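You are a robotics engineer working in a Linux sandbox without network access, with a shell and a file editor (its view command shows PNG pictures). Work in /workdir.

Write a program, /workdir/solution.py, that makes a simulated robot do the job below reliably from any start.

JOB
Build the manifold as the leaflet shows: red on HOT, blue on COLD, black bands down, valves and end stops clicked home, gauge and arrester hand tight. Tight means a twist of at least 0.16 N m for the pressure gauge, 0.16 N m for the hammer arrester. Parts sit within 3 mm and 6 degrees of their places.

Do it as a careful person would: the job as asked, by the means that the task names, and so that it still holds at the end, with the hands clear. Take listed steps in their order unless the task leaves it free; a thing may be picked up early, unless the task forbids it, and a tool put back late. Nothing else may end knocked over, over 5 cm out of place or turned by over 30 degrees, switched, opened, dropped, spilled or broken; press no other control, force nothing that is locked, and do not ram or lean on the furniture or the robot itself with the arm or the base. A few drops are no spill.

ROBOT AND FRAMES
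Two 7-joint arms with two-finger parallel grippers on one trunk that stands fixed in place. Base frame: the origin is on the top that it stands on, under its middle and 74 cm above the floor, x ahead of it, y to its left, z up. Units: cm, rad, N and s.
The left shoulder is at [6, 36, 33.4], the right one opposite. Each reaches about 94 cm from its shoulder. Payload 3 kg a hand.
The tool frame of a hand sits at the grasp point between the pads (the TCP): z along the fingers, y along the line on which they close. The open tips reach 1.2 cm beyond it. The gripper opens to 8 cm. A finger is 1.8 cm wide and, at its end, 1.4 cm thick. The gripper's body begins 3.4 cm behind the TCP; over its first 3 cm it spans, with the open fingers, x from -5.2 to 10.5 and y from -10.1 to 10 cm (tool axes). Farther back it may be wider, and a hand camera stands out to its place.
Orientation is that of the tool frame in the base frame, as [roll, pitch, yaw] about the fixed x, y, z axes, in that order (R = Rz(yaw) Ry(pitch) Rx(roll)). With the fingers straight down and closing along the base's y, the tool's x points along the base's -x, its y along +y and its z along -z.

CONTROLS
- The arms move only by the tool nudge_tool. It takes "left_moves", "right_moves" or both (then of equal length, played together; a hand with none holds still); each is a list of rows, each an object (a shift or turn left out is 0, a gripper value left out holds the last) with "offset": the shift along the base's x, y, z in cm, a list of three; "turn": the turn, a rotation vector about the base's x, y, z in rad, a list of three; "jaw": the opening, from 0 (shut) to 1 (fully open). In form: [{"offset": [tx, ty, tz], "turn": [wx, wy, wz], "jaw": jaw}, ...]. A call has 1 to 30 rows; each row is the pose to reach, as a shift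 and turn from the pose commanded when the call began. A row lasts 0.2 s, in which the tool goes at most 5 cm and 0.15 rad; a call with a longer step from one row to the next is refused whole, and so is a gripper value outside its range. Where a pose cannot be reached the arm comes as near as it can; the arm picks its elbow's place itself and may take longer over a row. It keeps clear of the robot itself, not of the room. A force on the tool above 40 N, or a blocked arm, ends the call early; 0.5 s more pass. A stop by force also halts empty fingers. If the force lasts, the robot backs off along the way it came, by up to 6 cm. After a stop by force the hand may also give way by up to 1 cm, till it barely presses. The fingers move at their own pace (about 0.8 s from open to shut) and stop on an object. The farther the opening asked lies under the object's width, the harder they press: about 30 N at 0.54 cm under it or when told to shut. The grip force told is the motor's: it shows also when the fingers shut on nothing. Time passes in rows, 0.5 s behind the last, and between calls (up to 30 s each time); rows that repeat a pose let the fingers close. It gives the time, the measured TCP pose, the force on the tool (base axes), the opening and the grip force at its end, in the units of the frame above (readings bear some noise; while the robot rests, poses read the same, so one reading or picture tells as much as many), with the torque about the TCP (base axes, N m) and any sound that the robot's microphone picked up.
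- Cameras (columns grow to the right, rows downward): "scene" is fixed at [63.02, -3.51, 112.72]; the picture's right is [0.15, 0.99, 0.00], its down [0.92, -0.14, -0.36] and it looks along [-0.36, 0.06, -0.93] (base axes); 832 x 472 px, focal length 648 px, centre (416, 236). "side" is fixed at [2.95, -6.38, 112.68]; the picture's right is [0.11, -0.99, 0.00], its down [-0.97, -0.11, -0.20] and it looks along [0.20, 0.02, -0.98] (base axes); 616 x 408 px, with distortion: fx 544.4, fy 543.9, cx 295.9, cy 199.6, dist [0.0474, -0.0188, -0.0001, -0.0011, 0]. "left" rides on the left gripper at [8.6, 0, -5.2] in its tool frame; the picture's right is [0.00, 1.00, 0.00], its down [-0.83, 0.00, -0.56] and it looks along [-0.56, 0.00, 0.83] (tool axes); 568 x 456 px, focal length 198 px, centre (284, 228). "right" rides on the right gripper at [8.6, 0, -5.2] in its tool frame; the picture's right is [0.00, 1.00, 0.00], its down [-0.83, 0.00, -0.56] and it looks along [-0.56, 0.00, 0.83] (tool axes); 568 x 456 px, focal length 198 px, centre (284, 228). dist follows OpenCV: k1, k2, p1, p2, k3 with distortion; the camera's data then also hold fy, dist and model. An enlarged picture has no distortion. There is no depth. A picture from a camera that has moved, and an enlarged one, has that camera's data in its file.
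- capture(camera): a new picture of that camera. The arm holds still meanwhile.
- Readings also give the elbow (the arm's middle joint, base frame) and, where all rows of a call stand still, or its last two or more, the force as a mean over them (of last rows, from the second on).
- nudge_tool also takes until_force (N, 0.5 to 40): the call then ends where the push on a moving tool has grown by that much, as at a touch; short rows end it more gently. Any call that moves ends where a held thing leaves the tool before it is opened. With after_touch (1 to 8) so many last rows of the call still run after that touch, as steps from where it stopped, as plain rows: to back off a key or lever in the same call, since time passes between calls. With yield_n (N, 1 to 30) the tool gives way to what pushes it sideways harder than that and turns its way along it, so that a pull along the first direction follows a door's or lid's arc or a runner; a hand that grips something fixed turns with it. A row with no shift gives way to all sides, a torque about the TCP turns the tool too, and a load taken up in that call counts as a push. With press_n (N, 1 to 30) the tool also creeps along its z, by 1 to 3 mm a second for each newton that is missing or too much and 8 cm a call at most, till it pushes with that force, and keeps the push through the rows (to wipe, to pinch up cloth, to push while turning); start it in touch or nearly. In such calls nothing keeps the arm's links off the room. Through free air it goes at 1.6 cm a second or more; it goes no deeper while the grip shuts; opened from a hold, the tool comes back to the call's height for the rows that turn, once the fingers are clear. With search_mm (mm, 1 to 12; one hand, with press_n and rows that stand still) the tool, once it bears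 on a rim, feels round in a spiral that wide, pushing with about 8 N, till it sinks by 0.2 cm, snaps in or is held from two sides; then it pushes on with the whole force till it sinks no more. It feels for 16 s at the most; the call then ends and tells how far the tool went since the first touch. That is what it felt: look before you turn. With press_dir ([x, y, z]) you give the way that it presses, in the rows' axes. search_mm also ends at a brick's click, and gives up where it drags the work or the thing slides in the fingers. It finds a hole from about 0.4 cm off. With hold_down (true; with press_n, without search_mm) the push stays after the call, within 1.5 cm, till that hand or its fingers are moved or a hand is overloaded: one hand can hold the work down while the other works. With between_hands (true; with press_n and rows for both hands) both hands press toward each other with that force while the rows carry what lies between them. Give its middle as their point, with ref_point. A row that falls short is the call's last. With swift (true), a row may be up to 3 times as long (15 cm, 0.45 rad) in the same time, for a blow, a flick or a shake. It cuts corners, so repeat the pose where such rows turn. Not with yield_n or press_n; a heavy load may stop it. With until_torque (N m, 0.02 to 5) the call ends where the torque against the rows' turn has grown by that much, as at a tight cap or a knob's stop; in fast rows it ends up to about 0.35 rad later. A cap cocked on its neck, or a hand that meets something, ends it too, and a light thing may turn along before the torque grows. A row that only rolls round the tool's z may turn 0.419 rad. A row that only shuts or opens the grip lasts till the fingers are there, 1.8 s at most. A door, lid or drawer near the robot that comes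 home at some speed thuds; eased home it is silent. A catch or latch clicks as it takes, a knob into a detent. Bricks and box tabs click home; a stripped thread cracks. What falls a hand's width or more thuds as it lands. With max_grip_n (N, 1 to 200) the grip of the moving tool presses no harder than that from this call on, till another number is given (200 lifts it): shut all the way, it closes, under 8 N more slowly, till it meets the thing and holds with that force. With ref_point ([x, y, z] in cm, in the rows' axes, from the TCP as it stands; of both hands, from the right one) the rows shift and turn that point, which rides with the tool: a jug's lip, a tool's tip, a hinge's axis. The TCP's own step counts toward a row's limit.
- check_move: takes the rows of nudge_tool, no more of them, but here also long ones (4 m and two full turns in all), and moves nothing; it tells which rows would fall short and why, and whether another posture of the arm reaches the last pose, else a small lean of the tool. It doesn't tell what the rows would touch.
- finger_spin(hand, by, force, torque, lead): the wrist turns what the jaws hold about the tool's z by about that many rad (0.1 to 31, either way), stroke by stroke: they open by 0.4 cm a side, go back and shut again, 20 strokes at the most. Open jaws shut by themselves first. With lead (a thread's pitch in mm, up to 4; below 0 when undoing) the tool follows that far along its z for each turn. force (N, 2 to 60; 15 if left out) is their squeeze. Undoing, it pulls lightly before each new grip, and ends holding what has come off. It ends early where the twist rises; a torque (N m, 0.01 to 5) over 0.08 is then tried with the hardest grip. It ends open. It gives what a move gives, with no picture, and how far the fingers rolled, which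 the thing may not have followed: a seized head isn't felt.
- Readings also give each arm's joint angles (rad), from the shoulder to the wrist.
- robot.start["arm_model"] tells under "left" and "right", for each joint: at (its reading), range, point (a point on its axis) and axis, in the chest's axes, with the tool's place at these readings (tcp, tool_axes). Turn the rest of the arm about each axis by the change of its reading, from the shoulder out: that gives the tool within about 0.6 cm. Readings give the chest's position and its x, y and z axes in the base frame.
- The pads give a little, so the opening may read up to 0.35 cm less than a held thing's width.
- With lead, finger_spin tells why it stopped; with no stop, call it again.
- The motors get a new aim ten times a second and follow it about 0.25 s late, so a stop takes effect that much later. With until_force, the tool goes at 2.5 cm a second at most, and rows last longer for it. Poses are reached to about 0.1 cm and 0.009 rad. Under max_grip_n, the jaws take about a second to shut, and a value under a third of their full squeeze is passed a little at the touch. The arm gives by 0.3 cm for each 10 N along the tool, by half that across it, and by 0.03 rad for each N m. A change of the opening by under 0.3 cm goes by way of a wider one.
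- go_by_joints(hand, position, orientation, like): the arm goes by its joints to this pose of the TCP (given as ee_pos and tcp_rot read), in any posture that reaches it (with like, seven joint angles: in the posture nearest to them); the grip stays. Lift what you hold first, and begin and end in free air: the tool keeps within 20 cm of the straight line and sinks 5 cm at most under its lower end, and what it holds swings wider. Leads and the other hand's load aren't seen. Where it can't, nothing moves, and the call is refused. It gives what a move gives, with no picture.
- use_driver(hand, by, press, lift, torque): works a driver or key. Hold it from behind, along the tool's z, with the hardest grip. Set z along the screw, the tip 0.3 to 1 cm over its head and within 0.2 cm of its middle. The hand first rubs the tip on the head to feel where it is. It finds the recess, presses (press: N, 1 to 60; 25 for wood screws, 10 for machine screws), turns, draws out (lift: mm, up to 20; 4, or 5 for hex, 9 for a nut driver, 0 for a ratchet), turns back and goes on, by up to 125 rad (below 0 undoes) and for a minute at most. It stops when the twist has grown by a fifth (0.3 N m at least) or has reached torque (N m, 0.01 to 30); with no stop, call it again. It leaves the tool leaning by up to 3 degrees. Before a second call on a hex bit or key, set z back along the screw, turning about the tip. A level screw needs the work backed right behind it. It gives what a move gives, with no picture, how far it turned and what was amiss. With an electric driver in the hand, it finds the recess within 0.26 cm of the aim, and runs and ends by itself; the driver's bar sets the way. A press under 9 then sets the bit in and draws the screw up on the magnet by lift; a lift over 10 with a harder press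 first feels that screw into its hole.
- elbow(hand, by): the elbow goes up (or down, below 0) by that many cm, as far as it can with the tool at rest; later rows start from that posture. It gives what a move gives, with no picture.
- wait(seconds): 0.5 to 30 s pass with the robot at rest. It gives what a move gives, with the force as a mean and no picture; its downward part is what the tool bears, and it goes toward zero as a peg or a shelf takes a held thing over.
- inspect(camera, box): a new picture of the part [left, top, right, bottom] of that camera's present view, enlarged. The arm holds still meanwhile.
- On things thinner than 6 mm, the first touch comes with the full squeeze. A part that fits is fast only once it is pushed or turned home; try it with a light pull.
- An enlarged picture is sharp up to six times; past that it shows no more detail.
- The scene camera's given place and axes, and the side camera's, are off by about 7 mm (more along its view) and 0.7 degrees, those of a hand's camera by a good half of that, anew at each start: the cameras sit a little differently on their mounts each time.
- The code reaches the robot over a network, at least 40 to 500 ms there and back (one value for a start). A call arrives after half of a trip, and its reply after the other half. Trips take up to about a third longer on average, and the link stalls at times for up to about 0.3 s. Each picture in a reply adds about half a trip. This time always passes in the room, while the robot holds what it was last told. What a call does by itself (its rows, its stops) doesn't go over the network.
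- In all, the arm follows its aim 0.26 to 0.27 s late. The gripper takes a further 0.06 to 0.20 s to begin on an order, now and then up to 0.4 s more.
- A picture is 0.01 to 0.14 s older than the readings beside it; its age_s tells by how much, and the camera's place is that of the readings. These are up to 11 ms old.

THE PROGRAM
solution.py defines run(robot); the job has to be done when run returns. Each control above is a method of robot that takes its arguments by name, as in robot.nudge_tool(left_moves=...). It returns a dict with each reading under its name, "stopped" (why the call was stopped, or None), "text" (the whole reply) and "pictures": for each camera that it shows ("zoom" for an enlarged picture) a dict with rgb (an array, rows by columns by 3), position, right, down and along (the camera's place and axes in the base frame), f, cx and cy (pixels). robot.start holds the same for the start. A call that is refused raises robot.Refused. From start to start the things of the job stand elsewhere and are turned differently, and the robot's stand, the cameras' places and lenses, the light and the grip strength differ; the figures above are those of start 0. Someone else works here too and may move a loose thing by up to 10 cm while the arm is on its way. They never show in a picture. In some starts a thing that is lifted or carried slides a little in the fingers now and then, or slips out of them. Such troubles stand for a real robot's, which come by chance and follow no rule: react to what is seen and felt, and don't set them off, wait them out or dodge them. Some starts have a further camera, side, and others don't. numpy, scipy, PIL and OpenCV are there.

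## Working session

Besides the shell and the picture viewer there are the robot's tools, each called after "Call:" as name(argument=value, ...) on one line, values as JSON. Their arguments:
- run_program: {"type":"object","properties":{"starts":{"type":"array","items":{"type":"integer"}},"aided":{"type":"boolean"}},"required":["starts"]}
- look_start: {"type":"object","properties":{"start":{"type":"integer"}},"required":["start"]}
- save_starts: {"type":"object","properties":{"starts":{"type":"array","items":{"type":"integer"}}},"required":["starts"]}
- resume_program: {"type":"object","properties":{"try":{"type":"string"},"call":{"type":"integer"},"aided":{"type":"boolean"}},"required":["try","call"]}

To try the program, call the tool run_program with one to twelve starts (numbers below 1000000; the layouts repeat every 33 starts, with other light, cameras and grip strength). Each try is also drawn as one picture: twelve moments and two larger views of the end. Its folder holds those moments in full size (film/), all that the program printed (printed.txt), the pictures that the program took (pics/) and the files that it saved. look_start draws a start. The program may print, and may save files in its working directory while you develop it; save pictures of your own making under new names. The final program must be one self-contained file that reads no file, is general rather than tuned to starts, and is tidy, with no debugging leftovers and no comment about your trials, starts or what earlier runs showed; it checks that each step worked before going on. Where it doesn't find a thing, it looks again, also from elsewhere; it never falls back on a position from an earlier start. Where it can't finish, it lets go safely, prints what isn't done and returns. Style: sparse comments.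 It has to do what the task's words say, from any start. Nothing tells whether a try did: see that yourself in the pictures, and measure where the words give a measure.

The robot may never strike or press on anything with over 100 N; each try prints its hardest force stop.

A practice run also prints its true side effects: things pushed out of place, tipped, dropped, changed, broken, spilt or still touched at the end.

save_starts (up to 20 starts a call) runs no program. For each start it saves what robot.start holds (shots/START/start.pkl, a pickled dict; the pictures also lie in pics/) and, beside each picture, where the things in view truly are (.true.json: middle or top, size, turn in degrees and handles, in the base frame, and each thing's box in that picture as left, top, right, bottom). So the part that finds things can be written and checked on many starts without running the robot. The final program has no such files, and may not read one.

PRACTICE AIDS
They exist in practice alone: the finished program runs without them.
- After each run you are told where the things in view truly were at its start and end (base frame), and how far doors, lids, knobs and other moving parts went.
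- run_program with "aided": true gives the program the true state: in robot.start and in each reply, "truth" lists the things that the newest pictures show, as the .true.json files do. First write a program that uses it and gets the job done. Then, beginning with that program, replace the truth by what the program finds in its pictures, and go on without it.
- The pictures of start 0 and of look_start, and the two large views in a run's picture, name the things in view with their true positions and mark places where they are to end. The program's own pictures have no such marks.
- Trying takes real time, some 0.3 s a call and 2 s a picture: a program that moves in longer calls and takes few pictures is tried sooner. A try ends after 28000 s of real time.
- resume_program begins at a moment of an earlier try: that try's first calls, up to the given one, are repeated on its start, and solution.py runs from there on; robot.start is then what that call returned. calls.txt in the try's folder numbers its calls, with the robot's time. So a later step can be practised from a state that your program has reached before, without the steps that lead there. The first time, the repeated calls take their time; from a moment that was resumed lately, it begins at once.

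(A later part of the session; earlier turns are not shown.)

```bash
cd /workdir; cat src/a_head.py src/e_arm.py
```

```text
"""Builds the push-fit sink manifold with two arms, guided by the hand cameras. Units: cm, rad, N."""
from dataclasses import dataclass, replace
from functools import cache, cached_property
from heapq import merge
from itertools import islice, product

import cv2
import numpy as np
from scipy import ndimage as ndi
from scipy.optimize import least_squares
from scipy.spatial.transform import Rotation as Rot

UP = np.array([0.0, 0.0, 1.0])


def unit(v):
    v = np.asarray(v, float)
    return v / (np.linalg.norm(v, axis=-1, keepdims=True) + 1e-12)


def turn(vector):
    return Rot.from_rotvec(vector).as_matrix()


def rotvec(matrix):
    return Rot.from_matrix(matrix).as_rotvec()


def wrap(angle):
    return (angle + np.pi) % (2 * np.pi) - np.pi


def heading(angle):
    return np.stack([np.cos(angle), np.sin(angle), np.zeros_like(angle, float)], -1)


def bearing(v):
    return np.arctan2(v[..., 1], v[..., 0])


def frame(z, x):
    """Axes with the given z, and x as near the given one as it can be."""
    z = unit(z)
    y = unit(np.cross(z, x))
    return np.stack([np.cross(y, z), y, z], -1)


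def swing(a, b):
    """The shortest turn from one direction to another."""
    return turn(unit(np.cross(a, b)) * np.arctan2(np.linalg.norm(np.cross(a, b)), a @ b))


def every(*values):
    """All combinations, as one array for each argument."""
    return [axis.ravel() for axis in np.meshgrid(*values, indexing="ij")]


def box(low, high, grow=0.0):
    return np.array(list(product(*zip(np.subtract(low, grow), np.add(high, grow)))))


def tool(yaw, lean=0.0):
    """Fingers down, the camera looking towards yaw; a positive lean lifts the camera."""
    return turn(np.multiply.outer(yaw, UP)) @ np.diag([-1.0, 1.0, -1.0]) @ turn(np.multiply.outer(lean, [0, 1, 0]))


# ---------------------------------------------------------------- the arms


FOOT = [3.3, 4.3, 6, 9, 13, 25], [8.7, 9.7, 10.3, 9.7, 8.3, 8.0]
TRUNK = [box([-5, -5, 0], [5, 5, 120]), box([-7, -7, 0], [7, 7, 10])]
WRIST = np.array([[r * np.cos(a), y, r * np.sin(a)] for y, r in zip(range(-12, 13, 3), [4, 5] + [5.6] * 5 + [5, 4]) for a in np.arange(12) * np.pi / 6])


class Setback(Exception):
    """Something went wrong that a new look at that place and a new try may mend."""

    def __init__(self, what, place=None):
        super().__init__(what)
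        self.place = place


class Stuck(Exception):
    """The job cannot be finished."""


class Arm:
    def __init__(self, robot, name):
        self.robot, self.name, self.camera = robot, name, Camera()
        self.shoulder = np.add(robot.start["chest position"], robot.start["arm_model"][name]["point"][1])
        self.side = np.sign(self.shoulder[1])
        self.rest = self.shoulder + [39, 14 * self.side, 11]
        self.held, self.heard, self.zero = None, "", np.zeros(3)
        self.read(robot.start)

    def read(self, reply):
        self.p = np.array(reply[f"{self.name}_ee_pos"], float)
        self.R = Rot.from_euler("xyz", reply[f"{self.name}_tcp_rot"]).as_matrix()
        self.force = np.array(reply.get(f"{self.name}_mean force", reply[f"{self.name}_contact_force"]), float)
        self.moment = np.array(reply[f"{self.name}_moment"], float)
        self.width, self.stopped = reply[f"{self.name}_width"], str(reply.get("stopped") or "")
        self.joints = np.array(reply[f"{self.name}_joint angles"])
        self.heard += str(reply.get("heard", ""))

    def rows(self, poses):
        rows, last = [], np.zeros(3)
        for p, R in poses:
            short = rotvec(R @ self.R.T)
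            last = min(short, short - 2 * np.pi * unit(short), key=lambda way: np.linalg.norm(way - last))
            rows.append({"offset": (p - self.p).tolist(), "turn": last.tolist()})
        return rows

    def move(self, p=None, R=None, pace=4.0, rest=0, opening=None, **options):
        """One straight leg, reckoned from the measured pose; tells whether it ran to its end."""
        p, R = self.p if p is None else p, self.R if R is None else R
        shift, roll = p - self.p, rotvec(R @ self.R.T)
        count = int(max(np.linalg.norm(shift) / pace, np.linalg.norm(roll) / 0.14)) + 1
        if count + rest > 30:
            return (self.move(self.p + shift / 2, turn(roll / 2) @ self.R, pace, 0, opening, **options)
                    and self.move(p, R, pace, rest, opening, **options))
        shares = np.minimum(np.arange(1, count + rest + 1) / count, 1)
        rows = self.rows((self.p + share * shift, turn(share * roll) @ self.R) for share in shares)
        if opening is not None:
            rows = [dict(row, jaw=float(np.clip(opening / 8, 0, 1))) for row in rows]
        self.read(self.robot.nudge_tool(**{f"{self.name}_moves": rows}, **options))
        if self.held and (self.width < GRIPS[self.held.shape].width - 0.6 or "left the tool" in self.stopped):
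            lost, self.held = self.held.carried(self.p, self.R), None
            raise Setback(f"the {lost.shape.name} slipped out of the fingers", lost.middle)
        return not self.stopped

    def home_in(self, p, R, tolerance=0.04):
        for _ in range(6):
            self.move(p, R, pace=1.0, rest=2)
            there = np.linalg.norm(self.p - p) < tolerance and np.linalg.norm(rotvec(R @ self.R.T)) < tolerance / 5
            if there or np.linalg.norm(self.force) > 6:
                break

    def jaws(self, opening):
        self.move(opening=opening, rest=2)

    @property
    def contorted(self):
        return abs(self.joints[2]) > 1.0 or abs(self.joints[4]) > 2.0

    def unwind(self):
        """Back to the elbow-up posture, with the tool where it is."""
        like = [-self.side * bearing(self.p - self.shoulder), 0, 0, 2.1, 0, 1.1, 0]
        try:
            self.read(self.robot.go_by_joints(hand=self.name, position=self.p.tolist(), orientation=Rot.from_matrix(self.R).as_euler("xyz").tolist(), like=like))
        except self.robot.Refused as refusal:
            print(f"The {self.name} arm keeps its posture: {refusal}")

    def can_follow(self, poses):
        return f"{self.name} hand would fall short" not in self.robot.check_move(**{f"{self.name}_moves": self.rows(poses)})

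    def look(self, point=None, half=None):
        """A picture from the hand; with a point, enlarged to that far around it."""
        eye, axes = self.camera.place(self.p, self.R)
        if point is None:
            picture = self.robot.capture(camera=self.name)["pictures"][self.name]
        else:
            whole = self.robot.start["pictures"][self.name]
            size, local = np.array(whole["rgb"].shape[1::-1]), (point - eye) @ axes
            span = size / size[1] * np.clip(1.15 * half * whole["f"] / local[2], size[1] / 12, size[1] / 2 - 1)
            centre = np.clip(size / 2 + whole["f"] * local[:2] / local[2], span, size - span)
            corners = np.r_[centre - span, centre + span].astype(int).tolist()
            picture = self.robot.inspect(camera=self.name, box=corners)["pictures"]["zoom"]
        return View(self.camera, self.p, self.R, self.width, picture)

    def wrist(self, p, R):
        """Where the wrist joint lies, and the way from it to the hand's axis."""
        along = R[..., 2]
        out = unit((p - 20.7 * along - self.shoulder) * [1, 1, 0])
        out = unit(out - (out * along).sum(-1, keepdims=True) * along)
        return p - 20.7 * along - 8.8 * out, out

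    def posture(self, p, R):
        """The wrist's distance from the shoulder, the hand's roll from the middle of its range, and the arm's bearing."""
        centre, out = self.wrist(p, R)
        roll = np.arctan2(-(out * R[..., 1]).sum(-1), -(out * R[..., 0]).sum(-1))
        return np.linalg.norm(centre - self.shoulder, axis=-1), wrap(roll + self.side * np.pi / 4), bearing(centre - self.shoulder)

    def wrist_room(self, bench, p, R):
        centre, out = self.wrist(p, R)
        return bench.room(WRIST, centre, frame(R[:, :, 2], out), wide=True)

    def margin(self, points, p, R):
        """For each tool pose, how far points that ride with the tool stay from the zone kept free round the arm's foot."""
        margins, near = np.full(len(p), 9.0), np.linalg.norm((p - self.shoulder)[:, :2], axis=1) < 28
        x, y, z = np.moveaxis(ride(points, p[near] - self.shoulder * [1, 1, 0], R[near]), -1, 0)
        margins[near] = (np.hypot(x, y) - np.interp(z, *FOOT)).min(1)
        return margins

    def strain(self, p, R):
        """Zero in an easy posture, infinite out of reach."""
        distance, roll, towards = self.posture(p, R)
        centre, out = self.wrist(p, R)
        dip = (np.arccos(np.minimum((distance ** 2 + 475) / (78.6 * distance), 1)) + 0.21
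               - np.arcsin((centre[..., 2] - self.shoulder[2]) / distance))
        bend = np.cos(dip) * (heading(towards) * out).sum(-1) - np.sin(dip) * out[..., 2]
        limits = [(np.abs(roll), 2.1, 2.7), (-distance, -25, -20.5), (distance, 62, 71), (-self.side * p[..., 1], 0, 24), (-bend, 0.1, 0.5)]
        return 0.1 * np.abs(roll) + sum(np.where(value < most, 2 * ramp(value, easy, most), np.inf) for value, easy, most in limits)

    def outside(self, p, radius):
        """The point, pushed away from the arm's own foot if it is nearer than that."""
        out = (p - self.shoulder) * [1, 1, 0]
        return p + unit(out) * max(radius - np.linalg.norm(out), 0)

    def route(self, p, R, bench):
        """Legs up, across as low as is safe, and down; the wrist rolls the way that it can."""
        ends = (self.p, self.R), (p, R)
        (_, roll0, bearing0), (_, roll1, bearing1) = (self.posture(*end) for end in ends)
        yaw, expected = bearing(self.R[:, 1]) - np.pi / 2, roll1 - roll0 + wrap(bearing1 - bearing0)
        half_turn = (expected + wrap(bearing(R[:, 1]) - bearing(self.R[:, 1]) - expected)) / 2
        points = np.concatenate([hand_points(self.width), *self.held.hulls()]) if self.held else hand_points(0.0, 4.0, 8.0)
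        for height in np.arange(8.0, 44.0, 2.0):
            up, over = ((self.outside(np.r_[q[:2], max(q[2], height)], 17), Q) for q, Q in ends)
            nearest = min(np.linalg.norm((q - self.shoulder)[:2]) for q, _ in (up, over))
            middle = self.outside((up[0] + over[0]) / 2, min(nearest + 8, 30))
            legs = [up, (middle, tool(yaw + half_turn, np.arcsin((self.R[2, 0] + R[2, 0]) / 2))), over]
            passed = [(a + t * (b - a), turn(t * rotvec(B @ A.T)) @ A) for (a, A), (b, B) in zip(legs, legs[1:]) for t in np.linspace(0, 1, 20)]
            passed = [np.array(poses) for poses in zip(*passed)]
            if min(bench.room(points, *passed, wide=True).min(), self.wrist_room(bench, *passed).min()) > 1.5 and self.margin(points, *passed).min() > 0.3:
                break
        if abs(half_turn) < 0.7 and np.linalg.norm(middle - (up[0] + over[0]) / 2) < 1:
            del legs[1]
        return legs + [(p, R)]

    def follow(self, legs, opening=None):
        for p, R in legs:
            last = p is legs[-1][0]
            if last or np.linalg.norm(p - self.p) > 0.6 or np.linalg.norm(rotvec(R @ self.R.T)) > 0.03:
                if not self.move(p, R, rest=2 * last, opening=opening if last else None):
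                    raise Setback(f"the {self.name} arm was stopped on its way: {self.stopped}", self.p)
        if np.linalg.norm(p - self.p) > 1.0 or np.linalg.norm(rotvec(R @ self.R.T)) > 0.08:
            raise Setback(f"the {self.name} arm fell short")


@cache
def hand_skin():
    """Points over the gripper with its fingers shut, and the side on which each moves as they open."""
    rows = []
    for k, corners in enumerate(hand_boxes(0.0)):
        low, high = corners.min(0), corners.max(0)
        step = 0.7 if k < 4 else 1.5 if k < 7 else 2.5
        grid = np.array(every(*(np.linspace(a, b, int((b - a) / step) + 2) for a, b in zip(low, high)))).T
        grid = grid[(np.isclose(grid, low) | np.isclose(grid, high)).any(1)]
        rows.append(np.c_[grid, np.full(len(grid), np.sign(high[1] + low[1]) * (k < 4))])
    return np.concatenate(rows)


def hand_points(*widths):
    skin = hand_skin()
    return np.concatenate([skin[skin[:, 3] == 0, :3]] + [(skin[:, :3] + np.outer(skin[:, 3], [0, w / 2, 0]))[skin[:, 3] != 0] for w in widths])


def ride(points, p, R):
    return np.float32(points) @ np.float32(R).transpose(0, 2, 1) + np.float32(p)[:, None]


class Bench:
    """How high things stand over each place of the table."""
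    LOW, CELL, SIZE = np.array([-20, -76]), 0.25, (480, 608)

    def __init__(self, hulls):
        self.bare = np.zeros(self.SIZE, np.float32)
        for hull in sorted(hulls, key=lambda hull: hull[:, 2].max()):
            corners = np.rint(((hull[:, :2] - self.LOW) / self.CELL - 0.5) * 8)[:, ::-1]
            cv2.fillConvexPoly(self.bare, cv2.convexHull(corners.astype(np.int32)), float(hull[:, 2].max()), shift=3)
        self.tight, self.wide = self.grown(0.3), self.grown(1.3)

    def grown(self, margin):
        return cv2.dilate(self.bare, np.uint8(ring(0, margin + 0.06, self.CELL) > 0))

    def height(self, image, points):
        cells = ((points[..., :2] - np.float32(self.LOW)) / self.CELL).astype(int)
        return image[cells[..., 0].clip(0, image.shape[0] - 1), cells[..., 1].clip(0, image.shape[1] - 1)]

    def room(self, points, p, R, wide=False):
        """For each tool pose, the least gap under points that ride with the tool."""
        world = ride(points, p, R)
        return (world[..., 2] - self.height(self.wide if wide else self.tight, world)).min(1)
```

```bash
cd /workdir; cat src/f_plan.py
```

```text
# ---------------------------------------------------------------- choosing grasps


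@dataclass(frozen=True)
class Grip:
    """How a shape is held: the tool's height on it, the stretch fit for the pads, its width there,
    the tilt that it rights itself from, and the height of a shoulder that the pads must stay over."""
    height: float
    stretch: tuple
    width: float
    tilt: float = 0.0
    shoulder: float = -9.0


GRIPS = {GAUGE: Grip(4.5, (3.1, 5.3), 4.95), ARRESTER: Grip(8.3, (2.6, 9.2), 2.75), VALVE: Grip(5.4, (4.2, 5.75), 2.36, 0.08, 4.15),
         RISER: Grip(6.7, (0.1, 7.7), 1.25), STOP: Grip(1.75, (0.3, 2.3), 2.25, 0.33)}
YAWS, LEANS = np.arange(72) * np.pi / 36, np.arange(-7, 8) * 0.15
DIRECT, STAND_UP, SHIFT = range(3)
STANDOFF, SPARE, FIRM = 8.0, 1.3, 0.65


@dataclass(eq=False)
class Grasp:
    cost: float
    arm: Arm
    part: Part
    p: np.ndarray
    R: np.ndarray
    opening: float


def sweep_costs(arm, bench, p, R, widths):
    """Infinite where the hand cannot go in along its fingers to these poses, and dearer where it is a close thing."""
    cost, points = arm.strain(p, R), hand_points(*widths)
    for back in (0, 0.7, 1.5, 3, 5, STANDOFF, 12):
        free = np.isfinite(cost)
        there = (p - back * R[:, :, 2])[free], R[free]
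        cost[free] += np.where(np.minimum(bench.room(points, *there), arm.wrist_room(bench, *there)) > 0.12, 0, np.inf)
    free = np.isfinite(cost)
    margin = arm.margin(points, p[free], R[free])
    cost[free] += 1.5 * ramp(-bench.room(points, p[free], R[free], wide=True), -0.6, 1.0)
    cost[free] += np.where(margin > -0.4, 8 * ramp(-margin, -0.3, 0.4), np.inf)
    return cost


def viewpoints(arm, target, bench, eyes, count):
    """Tool poses that look down on the target, each from as new a side as can be; eyes gathers the camera's places."""
    x, y, z, yaw, lean = every(np.arange(-16, 17, 4), np.arange(-16, 17, 4), [24, 28], YAWS[::4], [0, 0.45])
    p, R = target * [1, 1, 0] + np.stack([x, y, z], -1), tool(yaw, lean)
    eye = p + R @ LENS_PLACE
    sight = np.einsum("ni,nij->nj", unit(target - eye), R @ LENS_AXES)
    cost = 4 * arm.strain(p, R) + 9 * ramp(-p[:, 0], -20, -10) + 8 * np.hypot(sight[:, 0], sight[:, 1] + 0.3) + 0.1 * np.linalg.norm(target - eye, axis=1)
    points, order = hand_points(8.0)[::3], np.argsort(cost)[:500]
    p, R, eye, cost = p[order], R[order], eye[order], cost[order]
    cost[(np.minimum(bench.room(points, p, R, wide=True), arm.margin(points, p, R)) < 2) | (arm.wrist_room(bench, p, R) < 2)] = np.inf
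    for _ in range(count):
        crowding = sum(np.exp(-((eye - other) ** 2).sum(1) / 200) for other in eyes)
        k = np.argmin(cost + 5 * crowding + 0.15 * np.linalg.norm(rotvec(R @ arm.R.T), axis=1))
        if np.isfinite(cost[k]):
            eyes.append(eye[k])
            yield p[k], R[k]


def upright_lean(axis):
    """The tool's lean at which a part with this axis (in the tool's frame) stands upright."""
    return np.arctan2(axis[..., 0], -axis[..., 2])


def seat_costs(arm, goal, bench):
    """What it costs to put a part in its place, by the tool's lean and its yaw from the goal's x axis."""
    lean, yaw = every(LEANS, YAWS)
    grip, R = GRIPS[goal.shape], tool(yaw + bearing(goal.R[:, 0]), lean)
    cost = sweep_costs(arm, bench, np.tile(goal.at(grip.height), (len(R), 1)), R, [grip.width + SPARE])
    cost += np.where(lean > 0, 2, 5) * np.abs(lean) + 4 * (goal.shape in THREADED) * (lean != 0)
    return ndi.maximum_filter1d(cost.reshape(len(LEANS), -1), 3, mode="wrap")


def pad_contact(grip, foot, axis):
    """How long a stretch of the part lies between the pads, from its foot and axis in the tool's frame."""
    ends = (np.array([[-0.8, -0.7], [0.8, 1.1]]) - foot[..., None, ::2]) / (axis[..., None, ::2] + 1e-9)
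    return np.minimum(ends.max(-2).min(-1), grip.stretch[1]) - np.maximum(ends.min(-2).max(-1), grip.stretch[0])


def hand_choices(arm, part, plain):
    """Yaws and leans of the tool, shifts of the part from the middle of the pads, and heights on it that are worth a try."""
    axis, out = part.R[:, 2], (part.p - arm.shoulder) * [1, 1, 0]
    height = GRIPS[part.shape].height
    if abs(axis[2]) < 0.9:
        leans = np.arange(-12, 22) / 20
        if plain:
            return every(bearing(axis) + [0, np.pi], leans, [0, -0.3, -0.6], 0, [0, 0.35], height)
        heights = [height, height - 1.5, height - 3] if part.shape in (RISER, ARRESTER) else height
        return every(bearing(axis) + np.add.outer([0, np.pi], [0, -0.2, 0.2]), leans, np.arange(-3, 3) / 4, [0, -0.6, 0.6, -1.2, 1.2, -2.2, 2.2],
                     [0, 0.35, 0.7, 1.0], heights)
    if axis[2] < 0:
        height = 3.9 if part.shape is GAUGE else 0.8
    if plain:
        return every(YAWS, LEANS[4:], 0, 0, [0, 0.35], height)
    if np.linalg.norm(out) < 14:
        return every(bearing(out) + np.arange(-7, 8) / 8, np.arange(17, 27) / 25, np.arange(-4, 3) / 4, np.arange(-4, 5) * 0.55, np.arange(6) / 4, height)
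    return every(YAWS, LEANS[4:], [0, -0.5, 0.5], [0, -1.2, 1.2, -2.2, 2.2], [0, 0.35, 0.7], height)


def grasps(arm, part, bench, seating, plain=True, worst=SHIFT):
    """The arm's grasps of a part, roughly the cheapest first."""
    grip, axis = GRIPS[part.shape], part.R[:, 2]
    if not np.isfinite(arm.strain(part.p + UP * 10, tool(YAWS[::6]))).any() and arm.side * part.p[1] < 0:
        return
    yaw, lean, x, y, z, height = hand_choices(arm, part, plain)
    R, centre = tool(yaw, lean), np.stack([x, y, z], -1)
    held_axis = axis @ R
    if axis[2] > -0.9:
        height = np.maximum(height, grip.shoulder + 1.2 * np.abs(held_axis[:, 2]) + 0.9 * np.abs(held_axis[:, 0]))
    height = height[:, None]
    p = part.p + axis * height - np.einsum("nij,nj->ni", R, centre)
    opening = grip.width + SPARE + 2 * np.abs(y)
    contact = pad_contact(grip, centre - held_axis * height, held_axis)
    low, high, r = part.shape.stack[:, :3].T
    rear = (z[:, None] + held_axis[:, 2:] * (np.r_[low, high] - height) - np.sqrt(1.0001 - held_axis[:, 2:] ** 2) * np.r_[r, r]).min(1)

    upright = upright_lean(held_axis)
    row = np.rint((upright + 0.045 * np.sign(upright) - LEANS[0]) / 0.15).astype(int)
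    handle = bearing(np.einsum("nij,nj->ni", tool(0 * yaw, upright), part.R[:, 0] @ R))
    padded = np.pad(seating, ((1, 1), (0, 0)), constant_values=np.inf)
    row, column = (row + 1).clip(0, len(padded) - 1), np.rint(-handle / YAWS[1]).astype(int) % len(YAWS)
    seat_cost = padded[row, column] if part.shape is VALVE else padded.min(1)[row]

    standing = upright - np.clip(upright, -grip.tilt, grip.tilt)
    corners = np.array([[0.9, 1.2], [-0.9, 1.2], [10.8, -3.4], [-5.3, -3.4]])
    depth = (np.cos(standing)[:, None] * corners[:, 1] - np.sin(standing)[:, None] * corners[:, 0]).max(1)
    stands = (np.abs(standing) < 1.0) & ((p - part.p) @ axis > depth + 0.2)
    kind = np.where(np.isfinite(seat_cost) & (contact > FIRM + 0.1), DIRECT, np.where(stands, STAND_UP, SHIFT))
    cost = np.where(kind == DIRECT, seat_cost, 8 * kind + 2 * np.abs(standing)) + np.abs(lean)
    cost += 3 * np.abs(y) + np.abs(x) + 1.5 * z + 4 * ramp(-contact, -1.4, -0.3) + 15 * np.abs(held_axis[:, 1])

    order = np.flatnonzero((kind <= worst) & (contact > 0.35) & (rear > -3.2) & (opening <= 8.1) & np.isfinite(arm.strain(p, R)))
    corners = np.concatenate(hand_boxes(grip.width))
    order = order[(bench.room(corners, p[order], R[order]) > 0.12) & (arm.margin(corners, p[order], R[order]) > -0.4)]
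    order = order[np.argsort(cost[order] + arm.strain(p[order], R[order]) + 8 * ramp(-arm.margin(corners, p[order], R[order]), -0.3, 0.4))]
    for start in range(0, len(order), 300):
        batch = order[start:start + 300]
        for wide in np.unique(opening[batch]):
            some = batch[opening[batch] == wide]
            cost[some] += sweep_costs(arm, bench, p[some], R[some], np.arange(wide, grip.width - 0.1, -SPARE))
        for k in batch[np.argsort(cost[batch])]:
            if np.isfinite(cost[k]):
                yield Grasp(cost[k], arm, part, p[k], R[k], opening[k])


def resting_places(arm, bench, board):
    """Tool poses that set the held part down in the open, upright if it can be, and how the part then rests."""
    held, grip = arm.held, GRIPS[arm.held.shape]
    openness = sum(ndi.distance_transform_edt(np.isclose(bench.bare, level), bench.CELL) for level in (0, MAT_TOP))
    to_things = ndi.distance_transform_edt(bench.bare < 2, bench.CELL)
    spots = board.at(plane(TABLE[0] + 4, TABLE[-1] - 3, 2.0, 0.0).reshape(-1, 3))
    spots = spots[(np.linalg.norm((spots - arm.shoulder)[:, :2], axis=1) > 17) & (bench.height(openness, spots) > held.shape.radius + 0.8)]
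    spots[:, 2] = bench.height(bench.bare, spots)
    standing = upright_lean(held.R[:, 2])
    for goal in (0.0, np.copysign(np.pi / 2, standing)):
        slack = max(grip.tilt, 0.3 * bool(goal))
        leans = np.unique([standing - goal - np.clip(standing - goal, -s, s) for s in np.linspace(0, slack, 4)])
        leans = leans[np.abs(leans) < 1.1]
        if not len(leans):
            continue
        k, yaw, lean = every(np.arange(len(spots)), YAWS[::3], leans)
        R, octant = tool(yaw, lean) @ swing(held.R[:, 2], unit(held.R[:, 2] * [1, 0, 1])), yaw // (np.pi / 4)
        p = spots[k] - R @ (held.middle if goal else held.p)
        p[:, 2] = spots[k, 2] - (R[:len(leans), 2] @ np.concatenate(held.hulls()).T).min(1)[np.arange(len(k)) % len(leans)]
        covered = spots[k] + np.linspace(-0.5, 0.5, 5)[:, None, None] * heading(yaw) * held.shape.length * bool(goal)
        edge = bench.height(openness, covered).min(0)
        cost = (3 * np.abs(standing - goal - lean) + 0.02 * np.linalg.norm(p - arm.p, axis=1) - spots[k, 2]
                - 0.3 * np.minimum(bench.height(to_things, spots[k]), 10) - 0.3 * np.minimum(edge, 5))
        order = np.flatnonzero((edge > held.shape.radius + 0.8) & np.isfinite(arm.strain(p, R)))
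        order = order[bench.room(np.concatenate(hand_boxes(grip.width)), p[order], R[order]) > 0.12]
        order = order[np.argsort(cost[order] + arm.strain(p[order], R[order]))]
        order = order[np.sort(np.unique(8 * k[order] + octant[order], return_index=True)[1])]
        for batch in np.array_split(order, len(order) // 100 + 1):
            cost[batch] += sweep_costs(arm, bench, p[batch], R[batch], [grip.width, grip.width + SPARE])
            batch = batch[np.argsort(cost[batch])]
            for n in batch[np.sort(np.unique(octant[batch], return_index=True)[1])]:
                if np.isfinite(cost[n]):
                    part = held.carried(p[n], R[n])
                    axis = unit(part.R[:, 2] * [1, 1, 0]) if goal else UP
                    foot = spots[k[n]] + (UP * held.shape.radius - axis * held.shape.length / 2) * bool(goal)
                    yield p[n], R[n], replace(part, p=foot, R=swing(part.R[:, 2], axis) @ part.R)
```

```bash
cd /workdir; cat src/c_parts.py
```

```text
# ---------------------------------------------------------------- the parts


class Shape:
    """A stack of cylinders (from, to, radius, side colour, end colour) along z, measured from the foot."""

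    def __init__(self, name, *stack, sunk=0.0):
        self.name, self.stack, self.sunk = name, np.array(stack, float), sunk
        self.length, self.radius = self.stack[:, 1].max(), self.stack[:, 2].max()

    def cast(self, origins, rays):
        """How far each ray goes till it meets the shape, and the colour there (WOOD where it passes by)."""
        low, high, r, side, end = self.stack.T
        origins, rays = np.broadcast_arrays(origins, rays + 1e-9)
        flat = (rays[:, :2] ** 2).sum(1, keepdims=True)
        nearest = -(rays[:, :2] * origins[:, :2]).sum(1, keepdims=True) / flat
        square = r ** 2 - ((origins[:, :2] + nearest * rays[:, :2]) ** 2).sum(1, keepdims=True)
        half = np.sqrt(np.maximum(square, 0) / flat)
        ends = (np.stack([low, high])[:, None] - origins[:, 2:]) / rays[:, 2:]
        enter = np.maximum(nearest - half, ends.min(0))
        enter[(square < 0) | (enter > np.minimum(nearest + half, ends.max(0)))] = np.inf
        collet = (end == BORE) & ((nearest + half - ends.min(0)) * np.abs(rays[:, 2:]) < 0.24)
        colour = np.where(nearest - half > ends.min(0), side, np.where(collet, WHITE, end))[np.arange(len(rays)), enter.argmin(1)]
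        return enter.min(1), np.where(np.isinf(enter.min(1)), WOOD, colour).astype(int)

    @cached_property
    def looks(self):
        """Seen from each of TILTS: points spread over the shape and around it, their colours, and its area."""
        step, reach = 0.08, np.hypot(self.length / 2, self.radius) + 0.6
        grid = plane((-reach, -self.radius - 0.6), (reach, self.radius + 0.6), step, 20.0)
        points, colours, areas = [], [], []
        for tilt in TILTS:
            R = turn([0, tilt, 0])
            origins = grid.reshape(-1, 3) @ R.T
            depth, colour = self.cast(origins + UP * self.length / 2, -R[:, 2])
            gap, nearest = ndi.distance_transform_edt(np.isinf(depth).reshape(grid.shape[:2]), step, return_indices=True)
            nearest = np.ravel_multi_index(nearest, gap.shape).ravel()
            picks = np.r_[spread(gap == 0, INSIDE), spread((gap > 0.2) & (gap < 0.55), AROUND)]
            points.append(origins[picks] - depth[nearest[picks], None] * R[:, 2])
            colours.append(colour[nearest[picks]])
            areas.append((gap == 0).sum() * step ** 2)
        return np.float32(points), np.array(colours), np.array(areas)

    @cached_property
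    def rims(self):
        """Points along every circle on the shape, and the circles' directions there."""
        circles = {(z, r) for z in self.stack[:, :2].ravel() for low, high, r in self.stack[:, :3] if low <= z <= high}
        spokes = [(z, r, heading(np.linspace(0, 2 * np.pi, int(36 * r), endpoint=False))) for z, r in sorted(circles)]
        return np.concatenate([out * r + UP * z for z, r, out in spokes]), np.cross(UP, np.concatenate([out for _, _, out in spokes]))

    def outline(self, eye):
        """The edges seen from the eye: points, directions across them, and the colours before and behind."""
        points, along = ([a] for a in self.rims)
        for low, high, r in self.stack[:, :3]:
            for side in (-1, 1):
                out = heading(bearing(eye) + side * np.arccos(min(1, r / np.hypot(*eye[:2]))))
                points.append(out * r + np.outer(np.arange(low + 0.1, high, 0.17), UP))
                along.append(np.tile(UP, (len(points[-1]), 1)))
        points, along = np.concatenate(points), np.concatenate(along)
        across = unit(np.cross(points - eye, along))
        (near, before), (far, behind) = (self.cast(eye, points + shift * across - eye) for shift in (-0.002, 0.002))
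        shown = (before != behind) & (np.abs(np.minimum(near, far) - 1) * np.linalg.norm(eye) < 0.4)
        return points[shown], across[shown], before[shown], behind[shown]


def spread(mask, count):
    """Flat indices of so many cells, evenly over the mask."""
    fractions = np.outer(np.arange(60 * count), [0.7548777, 0.5698403]) % 1
    cells = np.ravel_multi_index((fractions * mask.shape).astype(int).T, mask.shape)
    return np.resize(cells[mask.ravel()[cells]], count)


TILTS, INSIDE, AROUND = np.linspace(0, np.pi, 25), 110, 40
THREAD = [(0, 1.1, 0.63, BRASS, BRASS), (1.1, 1.9, 0.93, BRASS, BRASS)]
GAUGE = Shape("gauge", *THREAD, (1.9, 3.35, 0.5, BRASS, BRASS), (3.35, 5.2, 2.47, BLACK, BLACK), (5.2, 5.5, 2.22, BLACK, WHITE),
              sunk=1.9)
ARRESTER = Shape("arrester", *THREAD, (1.9, 2.8, 1.0, COPPER, COPPER), (2.8, 9.05, 1.37, COPPER, COPPER),
                 (9.05, 9.65, 1.11, COPPER, COPPER), (9.65, 9.95, 0.7, COPPER, COPPER), sunk=1.9)
VALVE = Shape("valve", (0, 0.25, 1.2, WHITE, WHITE), (0.25, 2.1, 1.35, BRASS, BRASS), (0.65, 1.52, 1.42, PAINT, PAINT),
              (2.1, 4.1, 1.32, BRASS, BRASS), (4.1, 5.75, 1.12, BRASS, BRASS), (5.75, 5.98, 1.1, WHITE, WHITE),
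              (-0.01, 5.99, 0.66, BORE, BORE))
RISER = Shape("riser", (0, 7.8, 0.45, PAINT, PAINT), (0.13, 7.67, 0.615, PAINT, PAINT), (2.0, 2.48, 0.63, BLACK, BLACK), sunk=1.9)
STOP = Shape("end stop", (0, 0.25, 1.05, WHITE, WHITE), (0.25, 2.3, 1.15, BRASS, BRASS), (2.3, 2.5, 1.05, BRASS, BRASS),
             (-0.01, 1.0, 0.66, BORE, BORE))
THREADED = (GAUGE, ARRESTER)
SHAPES = (*THREADED, VALVE, RISER, STOP)
HANDLE = Shape("handle", (0, 3.0, 0.15, PAINT, PAINT), (0.12, 2.88, 0.29, PAINT, PAINT))
HANDLE_POINTS = np.array(every([2.05, 2.35], np.linspace(-1.35, 1.35, 10), [2.85, 3.1, 3.35])).T


@dataclass(eq=False)
class Part:
    """A shape at its foot p, with axes R: z along it, and for a valve x towards the handle."""
    shape: Shape
    p: np.ndarray
    R: np.ndarray
    colour: int = None
    match: float = 0.0

    def at(self, height):
        return self.p + self.R[:, 2] * height

    @property
    def middle(self):
        return self.at(self.shape.length / 2)

    @property
    def top(self):
        return self.at(self.shape.length)

    @property
    def upright(self):
        return self.R[2, 2] > 0.97

    @property
    def standing(self):
        return abs(self.R[2, 2]) > 0.97

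    def carried(self, p, R):
        """From a tool's frame into the base frame."""
        return replace(self, p=p + R @ self.p, R=R @ self.R)

    def within(self, p, R):
        return self.carried(-p @ R, R.T)

    def tool_for(self, hold):
        """The tool's pose that has the part here, if it is held so."""
        R = self.R @ hold.R.T
        return self.p - R @ hold.p, R

    def shifted(self, by):
        return replace(self, p=self.p + by)

    def reversed(self):
        return replace(self, p=self.top, R=self.R * [1, -1, -1])

    def hulls(self, grow=0.0):
        """Its convex pieces, each as points around it."""
        spokes = heading(np.linspace(0, 2 * np.pi, 16, endpoint=False))
        pieces = [np.r_[spokes * (r + grow) + UP * (low - grow), spokes * (r + grow) + UP * (high + grow)]
                  for low, high, r in self.shape.stack[:, :3]]
        if self.shape is VALVE:
            pieces.append(box([1.0, -1.5, 2.6], [2.5, 1.5, 3.6], grow))
        return [self.p + piece @ self.R.T for piece in pieces]


# What a pixel that looks like each material (columns) says for a surface of each material (rows).
WORTH = np.float32([[1.0, 0.4, 0.0, 0.0, 0.5, 0.3, -0.8],
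                    [0.0, 1.0, 0.2, -0.8, 0.2, 0.0, -0.8],
                    [-0.3, 0.1, 1.0, -0.8, -0.3, 0.0, -0.8],
                    [-0.3, -0.5, -0.8, 1.0, -0.3, 0.0, -0.8],
                    [0.1, -0.3, -0.3, -0.3, 1.0, 0.0, -0.5],
                    [0.0, -0.2, 0.0, 0.0, -0.2, 1.0, -0.6],
                    [-0.2, -0.1, 1.0, 1.0, -0.2, 0.0, -0.8],
                    [0.6, 0.3, 0.0, 0.0, 0.0, 1.0, -0.3],
                    [-0.5, -0.5, -0.5, -0.5, 0.0, 0.0, 1.0]])


class Search:
    """Finds parts by trying poses of their shapes against the colours in several views."""

    def __init__(self, views, known, ground):
        self.views, self.ground, self.maps = views, ground, []
        self.random = np.random.default_rng(0)
        for view in views:
            worth = np.concatenate([np.int8(view.materials(rows) @ WORTH[:WOOD].T * 80) for rows in np.array_split(view.rgb, 12)])
            worth[view.cover(known)] = 0
            self.maps.append(worth)

    def explain(self, part):
        for view, worth in zip(self.views, self.maps):
            mask = view.cover(part.hulls(0.1))
            worth[mask] = np.minimum(worth[mask], 0)

    def seeds(self, low, high):
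        """Places that look like metal or paint, or like the gauge, from all sides."""
        found = []
        images = [np.dstack([m[..., [BRASS, COPPER, PAINT]].max(-1), m[..., [WHITE, BLACK]].max(-1)]).clip(0).view(np.uint8)
                  for m in self.maps]
        for z in (1.5, 2.8, 4.2, 5.8):
            grid = plane(low, high, 0.4, z).astype(np.float32)
            total, count = 0, 0.2
            for view, image in zip(self.views, images):
                uv = view.project(grid)
                seen = (view.shows(uv) * view.trust(grid))[..., None]
                total, count = total + seen * sample(image, uv) / 80, count + seen
            for score, blur in zip(np.moveaxis(total / count, -1, 0), (1.0, 2.5)):
                score = ndi.gaussian_filter(score, blur) - 0.8 * ndi.gaussian_filter(score, 9.0)
                peaks = (score == ndi.maximum_filter(score, 5)) & (score > 0.3)
                found += zip(score[peaks] / blur, grid[peaks])
        kept = []
        for _, point in sorted(found, key=lambda entry: -entry[0]):
            if all(np.linalg.norm((point - other)[:2]) > 1.5 for other in kept):
                kept.append(point)
        return kept

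    def best_views(self, point):
        trust = np.array([v.trust(point) * v.sees(point) for v in self.views])
        return [(k, trust[k], np.linalg.norm(self.views[k].eye - point)) for k in np.argsort(-trust)[:5] if trust[k] > 0.15 * trust.max()]

    def score(self, shape, middles, axes, chosen, only=None):
        """For each pose, how well the pixels agree with the shape (-1 to 1), and the area that it shows."""
        points, colours, areas = shape.looks
        total, area, weights = 0, 0, 1e-6
        for k, trust, distance in chosen:
            view, worth = self.views[k], self.maps[k]
            towards = unit(view.eye - middles)
            tilt = np.rint(np.arccos((towards * axes).sum(1).clip(-1, 1)) / TILTS[1]).astype(int)
            uv = view.project(points[tilt] @ np.float32(frame(axes, towards)).transpose(0, 2, 1) + np.float32(middles)[:, None])
            u, v = view.cells(uv)
            says = worth[v, u, colours[tilt]] * view.shows(uv) / 80
            counts = (points[tilt, :, 2] > shape.sunk - shape.length / 2) | (says > 0) | (axes[:, 2:] < 0.9)
            counts &= True if only is None else colours[tilt] == only
            inside = (says * counts)[:, :INSIDE].sum(1) / (counts[:, :INSIDE].sum(1) + 1e-6)
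            total += trust * (inside - 0.6 * np.maximum(says[:, INSIDE:], 0).mean(1))
            area, weights = area + trust * areas[tilt] * distance ** 2 / ((view.eye - middles) ** 2).sum(1), weights + trust
        return total / weights, area / weights

    def try_shape(self, shape, seed, chosen):
        """The best standing, upside-down or lying pose of the shape near the seed."""
        rng, best = self.random, []
        for rise in (1, 0) if shape in (RISER, ARRESTER) else (1, 0, -1):
            count = 60 if rise else 300
            axes = heading(rng.uniform(0, 7, count)) * (1 - abs(rise)) + UP * rise
            middles = seed + rng.normal(0, 0.4 * shape.radius + 0.2, (count, 3))
            middles += axes * rng.uniform(-0.4, 0.4, (count, 1)) * shape.length
            rest = shape.length / 2 if rise else shape.radius
            middles[:, 2] = rest + rng.choice([0, 0.9, 0.9, 0.9, 2.8], count)
            for step, needed in ((0.4, -0.3), (0.3, 0.0), (0.2, 0.1), (0.12, 0.15), (0.07, 0.2), (0, 1)):
                match, area = self.score(shape, middles, axes, chosen)
                top = np.argsort(-match * area)[:5]
                if match.max() < needed:
                    break
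                picks = np.r_[top, np.repeat(top, [16, 8, 5, 3, 3])]
                jitter = rng.normal(0, step, (2, len(picks), 3)) * (np.arange(len(picks)) >= 5)[:, None]
                middles = middles[picks] + jitter[0]
                axes = unit(axes[picks] + jitter[1] * (1 - abs(rise)) * 2 / shape.length)
                middles[:, 2] = middles[:, 2].clip(rest - 0.3, rest + 3.2)
            p, R = middles[top[0]] - axes[top[0]] * shape.length / 2, frame(axes[top[0]], [0.8, 0.6, 0.013])
            best.append(((match[top[0]] + 0.04 * (rise > 0)) * area[top[0]], Part(shape, p, R)))
        return max(best, key=lambda entry: entry[0])[1]

    def merit(self, part):
        chosen = self.best_views(part.middle)
        if not chosen:
            return 0.0
        pose = part.shape, part.middle[None], part.R[None, :, 2], chosen
        (part.match,), (area,) = self.score(*pose)
        telling = ({VALVE: WHITE, GAUGE: WHITE} if part.upright else {VALVE: PAINT, GAUGE: BRASS, RISER: BLACK}).get(part.shape)
        if part.match < 0.28 or self.score(*pose, only=telling)[0][0] < 0.1:
            return 0.0
        return (part.match - 0.1) * area

    def parts(self, seeds, shapes):
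        pool = []
        for seed in seeds:
            chosen = self.best_views(seed)
            if len(chosen) < min(2, len(self.views)):
                continue
            around = seed + box([-0.6] * 3, [0.6] * 3)
            seen = np.mean([self.views[k].colours(around).mean(0) for k, _, _ in chosen], 0)
            clues = {GAUGE: seen[BLACK] + seen[WHITE] - 0.4, ARRESTER: seen[COPPER], VALVE: seen[BRASS], RISER: seen[RED] + seen[BLUE],
                     STOP: seen[BRASS]}
            pool += [self.try_shape(shape, seed, chosen) for shape in SHAPES if shape in shapes and clues[shape] > 0.13]
        found = []
        while pool:
            merits = [self.merit(part) for part in pool]
            best = pool[int(np.argmax(merits))]
            pool = [part for part, merit in zip(pool, merits) if merit > 0 and part is not best]
            if max(merits) <= 0:
                break
            best = settle(best, [self.views[k] for k, _, _ in self.best_views(best.middle)], all_hulls(found), self.ground)
            if best.match > 0.45:
                self.explain(best)
                found.append(best)
                pool = [part for part in pool if np.linalg.norm(part.middle - best.middle) > 1.6]
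        return found


def all_hulls(parts, grow=0.0):
    return [hull for part in parts for hull in part.hulls(grow)]


def settle(guess, views, others, ground):
    """Fits a resting part to the views, with its colour, its right end up and its handle."""
    poses = [guess, guess.reversed()] if guess.shape is RISER or not guess.upright else [guess]
    if guess.shape is STOP and not guess.upright:
        poses.append(Part(STOP, guess.middle - UP * STOP.length / 2, np.eye(3)))
    fits = [refine(pose, views, others, ground, (1, 1, 1, *[0.015 if pose.standing else 0.2] * 3)) for pose in poses]
    return dress(max(fits, key=lambda fit: fit.match + 0.05 * fit.upright), views)


def dress(part, views):
    """Settles a part's colour, and where a valve's handle points."""
    if part.shape is VALVE:
        rolls = part.R @ turn(np.outer(np.arange(0, 2 * np.pi, 0.01), UP))
        points = part.p + HANDLE_POINTS @ rolls.transpose(0, 2, 1)
    elif part.shape is RISER:
        rolls, points = [part.R], part.at(np.linspace(3, 7.5, 20)[None, :, None])
    else:
        return part
    seen = sum(view.trust(part.middle) * view.colours(points)[..., RED:BLUE + 1] for view in views)
    seen = ndi.gaussian_filter1d(seen.mean(1), 8, axis=0, mode="wrap")
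    roll, colour = np.unravel_index(seen.argmax(), seen.shape)
    return replace(part, R=rolls[roll], colour=RED + int(colour))


def true_handle(part, views, others, ground):
    """A valve turned a little, to where the edges of its handle show."""
    if part.shape is not VALVE:
        return part
    guess = Part(HANDLE, np.array([2.2, -1.5, 3.1]), frame([0, 1, 0], UP)).carried(part.p, part.R)
    handle = refine(guess, views, others, ground, (0.15, 0.3, 0.03, 0.01, 0.01, 0.15), part.R, 0.3).within(part.p, part.R)
    angle = 0.7 * bearing(handle.middle) + 0.3 * (bearing(handle.R[:, 2]) - np.pi / 2)
    return replace(part, R=part.R @ turn(UP * angle)) if handle.match > 0.55 else part


def edge_offsets(part, view, reach, hidden, ground):
    """For points on the part's outline: the direction across it, and how far off the picture shows that edge."""
    points, across, before, behind = part.shape.outline((view.eye - part.p) @ part.R)
    points, across = part.p + points @ part.R.T, across @ part.R.T
    sight = points[:, None] + unit(view.eye - points)[:, None] * np.arange(0, 4, 0.4)[:, None]
    under = ground.height(ground.bare, sight)
    bare = ((under < 2) | (sight[..., 2] > under + 0.2)).all(1)
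    pixel = np.linalg.norm(view.eye - part.middle) / view.f
    step, span = 0.5 * pixel, int(max(4, 0.2 / pixel))
    offsets = step * np.arange(-int(reach / step) - span - 2, int(reach / step) + span + 3)
    uv = view.project(points[:, None] + across[:, None] * offsets[:, None])
    clear = bare & view.shows(uv).all(1) & (sample(hidden, uv).max(1) == 0)
    pixels = sample(view.rgb, uv)
    says = np.cumsum(np.einsum("nsk,nk->ns", view.materials(pixels), WORTH[behind] - WORTH[before]), 1)
    change = (says[:, 2 * span:] - 2 * says[:, span:-span] + says[:, :-2 * span]) / span
    slope = np.linalg.norm(np.diff(ndi.gaussian_filter1d(np.sqrt(pixels + 12), 1.5, axis=1), axis=1), axis=-1)[:, span:1 - span]
    middles = offsets[span:-span] + step / 2
    peak = (slope * ramp(change, 0.2, 1.5) * (1.5 - np.abs(middles) / (reach + pixel))).argmax(1)
    rows, near = np.arange(len(peak)), np.abs(np.arange(len(middles)) - peak[:, None]) <= 3
    weight = np.maximum(slope - 0.5 * slope[rows, peak, None], 1e-9) * near
    found = weight @ middles / weight.sum(1)
    return points[clear], across[clear], found[clear], (ramp(change[rows, peak], 0.3, 1.0) / (0.02 + 0.4 * pixel))[clear]


def refine(part, views, others, ground, give, axes=np.eye(3), reach=0.4):
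    """Fits the pose to the edges in the views; give is how far it may shift along and turn about the axes.
    Returns the fitted part, whose match is the share of its outline that was found."""
    guess, fit = part, replace(part)
    views = [view for view in views if view.sees(part.middle)]
    hidden = [hiding(part, view, others) for view in views]
    prior = np.kron(np.eye(2), axes.T) / np.array(give)[:, None]
    fit.match = 0.0
    for wide in np.geomspace(reach, 0.1, 5) if views else ():
        points, across, found, sure = map(np.concatenate, zip(*(edge_offsets(fit, v, wide, h, ground) for v, h in zip(views, hidden))))
        if (sure > 0).sum() < 12:
            return replace(guess, match=0.0)
        rows = np.c_[across, np.cross(points - fit.middle, across)]
        drift, step = np.r_[fit.middle - guess.middle, rotvec(fit.R @ guess.R.T)], np.zeros(6)
        for scale in (0.7 * wide, 0.4 * wide, 0.25 * wide, 0.25 * wide):
            weight = 0.1 * sure ** 2 / (1 + ((rows @ step - found) / scale) ** 2)
            step = np.linalg.solve(rows.T * weight @ rows + prior.T @ prior, rows.T @ (weight * found) - prior.T @ prior @ drift)
        middle, fit.R = fit.middle + step[:3], turn(step[3:]) @ fit.R
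        fit.p = middle - fit.R[:, 2] * fit.shape.length / 2
        fit.match = np.mean((sure > 0) & (np.abs(rows @ step - found) < 0.1))
    return fit


def likeness(poses, views, others):
    """For rival poses of one thing: how well the colours in the views agree with each, and how plainly its white
    collet or black band stands out from the rest."""
    first, seen, colours, weights = poses[0], [], [], []
    reach = np.hypot(first.shape.length / 2, first.shape.radius) + max(np.linalg.norm(pose.middle - first.middle) for pose in poses)
    grid = plane((-reach, -reach), (reach, reach), first.shape.radius / 14, 0).reshape(-1, 3)
    for view in views:
        points = first.middle + grid @ frame(view.eye - first.middle, [0.8, 0.6, 0.013]).T
        uv = view.project(points)
        clear = view.shows(uv) & (sample(hiding(first, view, others), uv) == 0)
        seen.append(view.materials(sample(view.rgb, uv)[clear]))
        colours.append([pose.shape.cast((view.eye - pose.p) @ pose.R, (points[clear] - view.eye) @ pose.R)[1] for pose in poses])
        weights.append(np.full(clear.sum(), min(view.f / np.linalg.norm(view.eye - first.middle), 20) ** 2))
    shares = (np.hstack(colours)[..., None] == np.arange(WOOD)) * np.concatenate(weights)[:, None]
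    sums, areas = shares.transpose(0, 2, 1) @ np.concatenate(seen), shares.sum(1)
    whole = areas.sum(1).max() + 1e-9
    mark = BLACK if first.shape is RISER else WHITE
    marked = sums[..., mark] / (areas + 0.01 * whole)
    return (sums * WORTH[:WOOD]).sum((1, 2)) / whole, marked[:, mark] - np.delete(marked, mark, 1).max(1)


def hiding(part, view, others):
    return view.cover([hull for hull in others if not behind_part(hull, part, view)]).view(np.uint8)


def behind_part(hull, part, view):
    return np.linalg.norm(hull - view.eye, axis=1).min() > np.linalg.norm(part.middle - view.eye) + part.shape.length / 3
```

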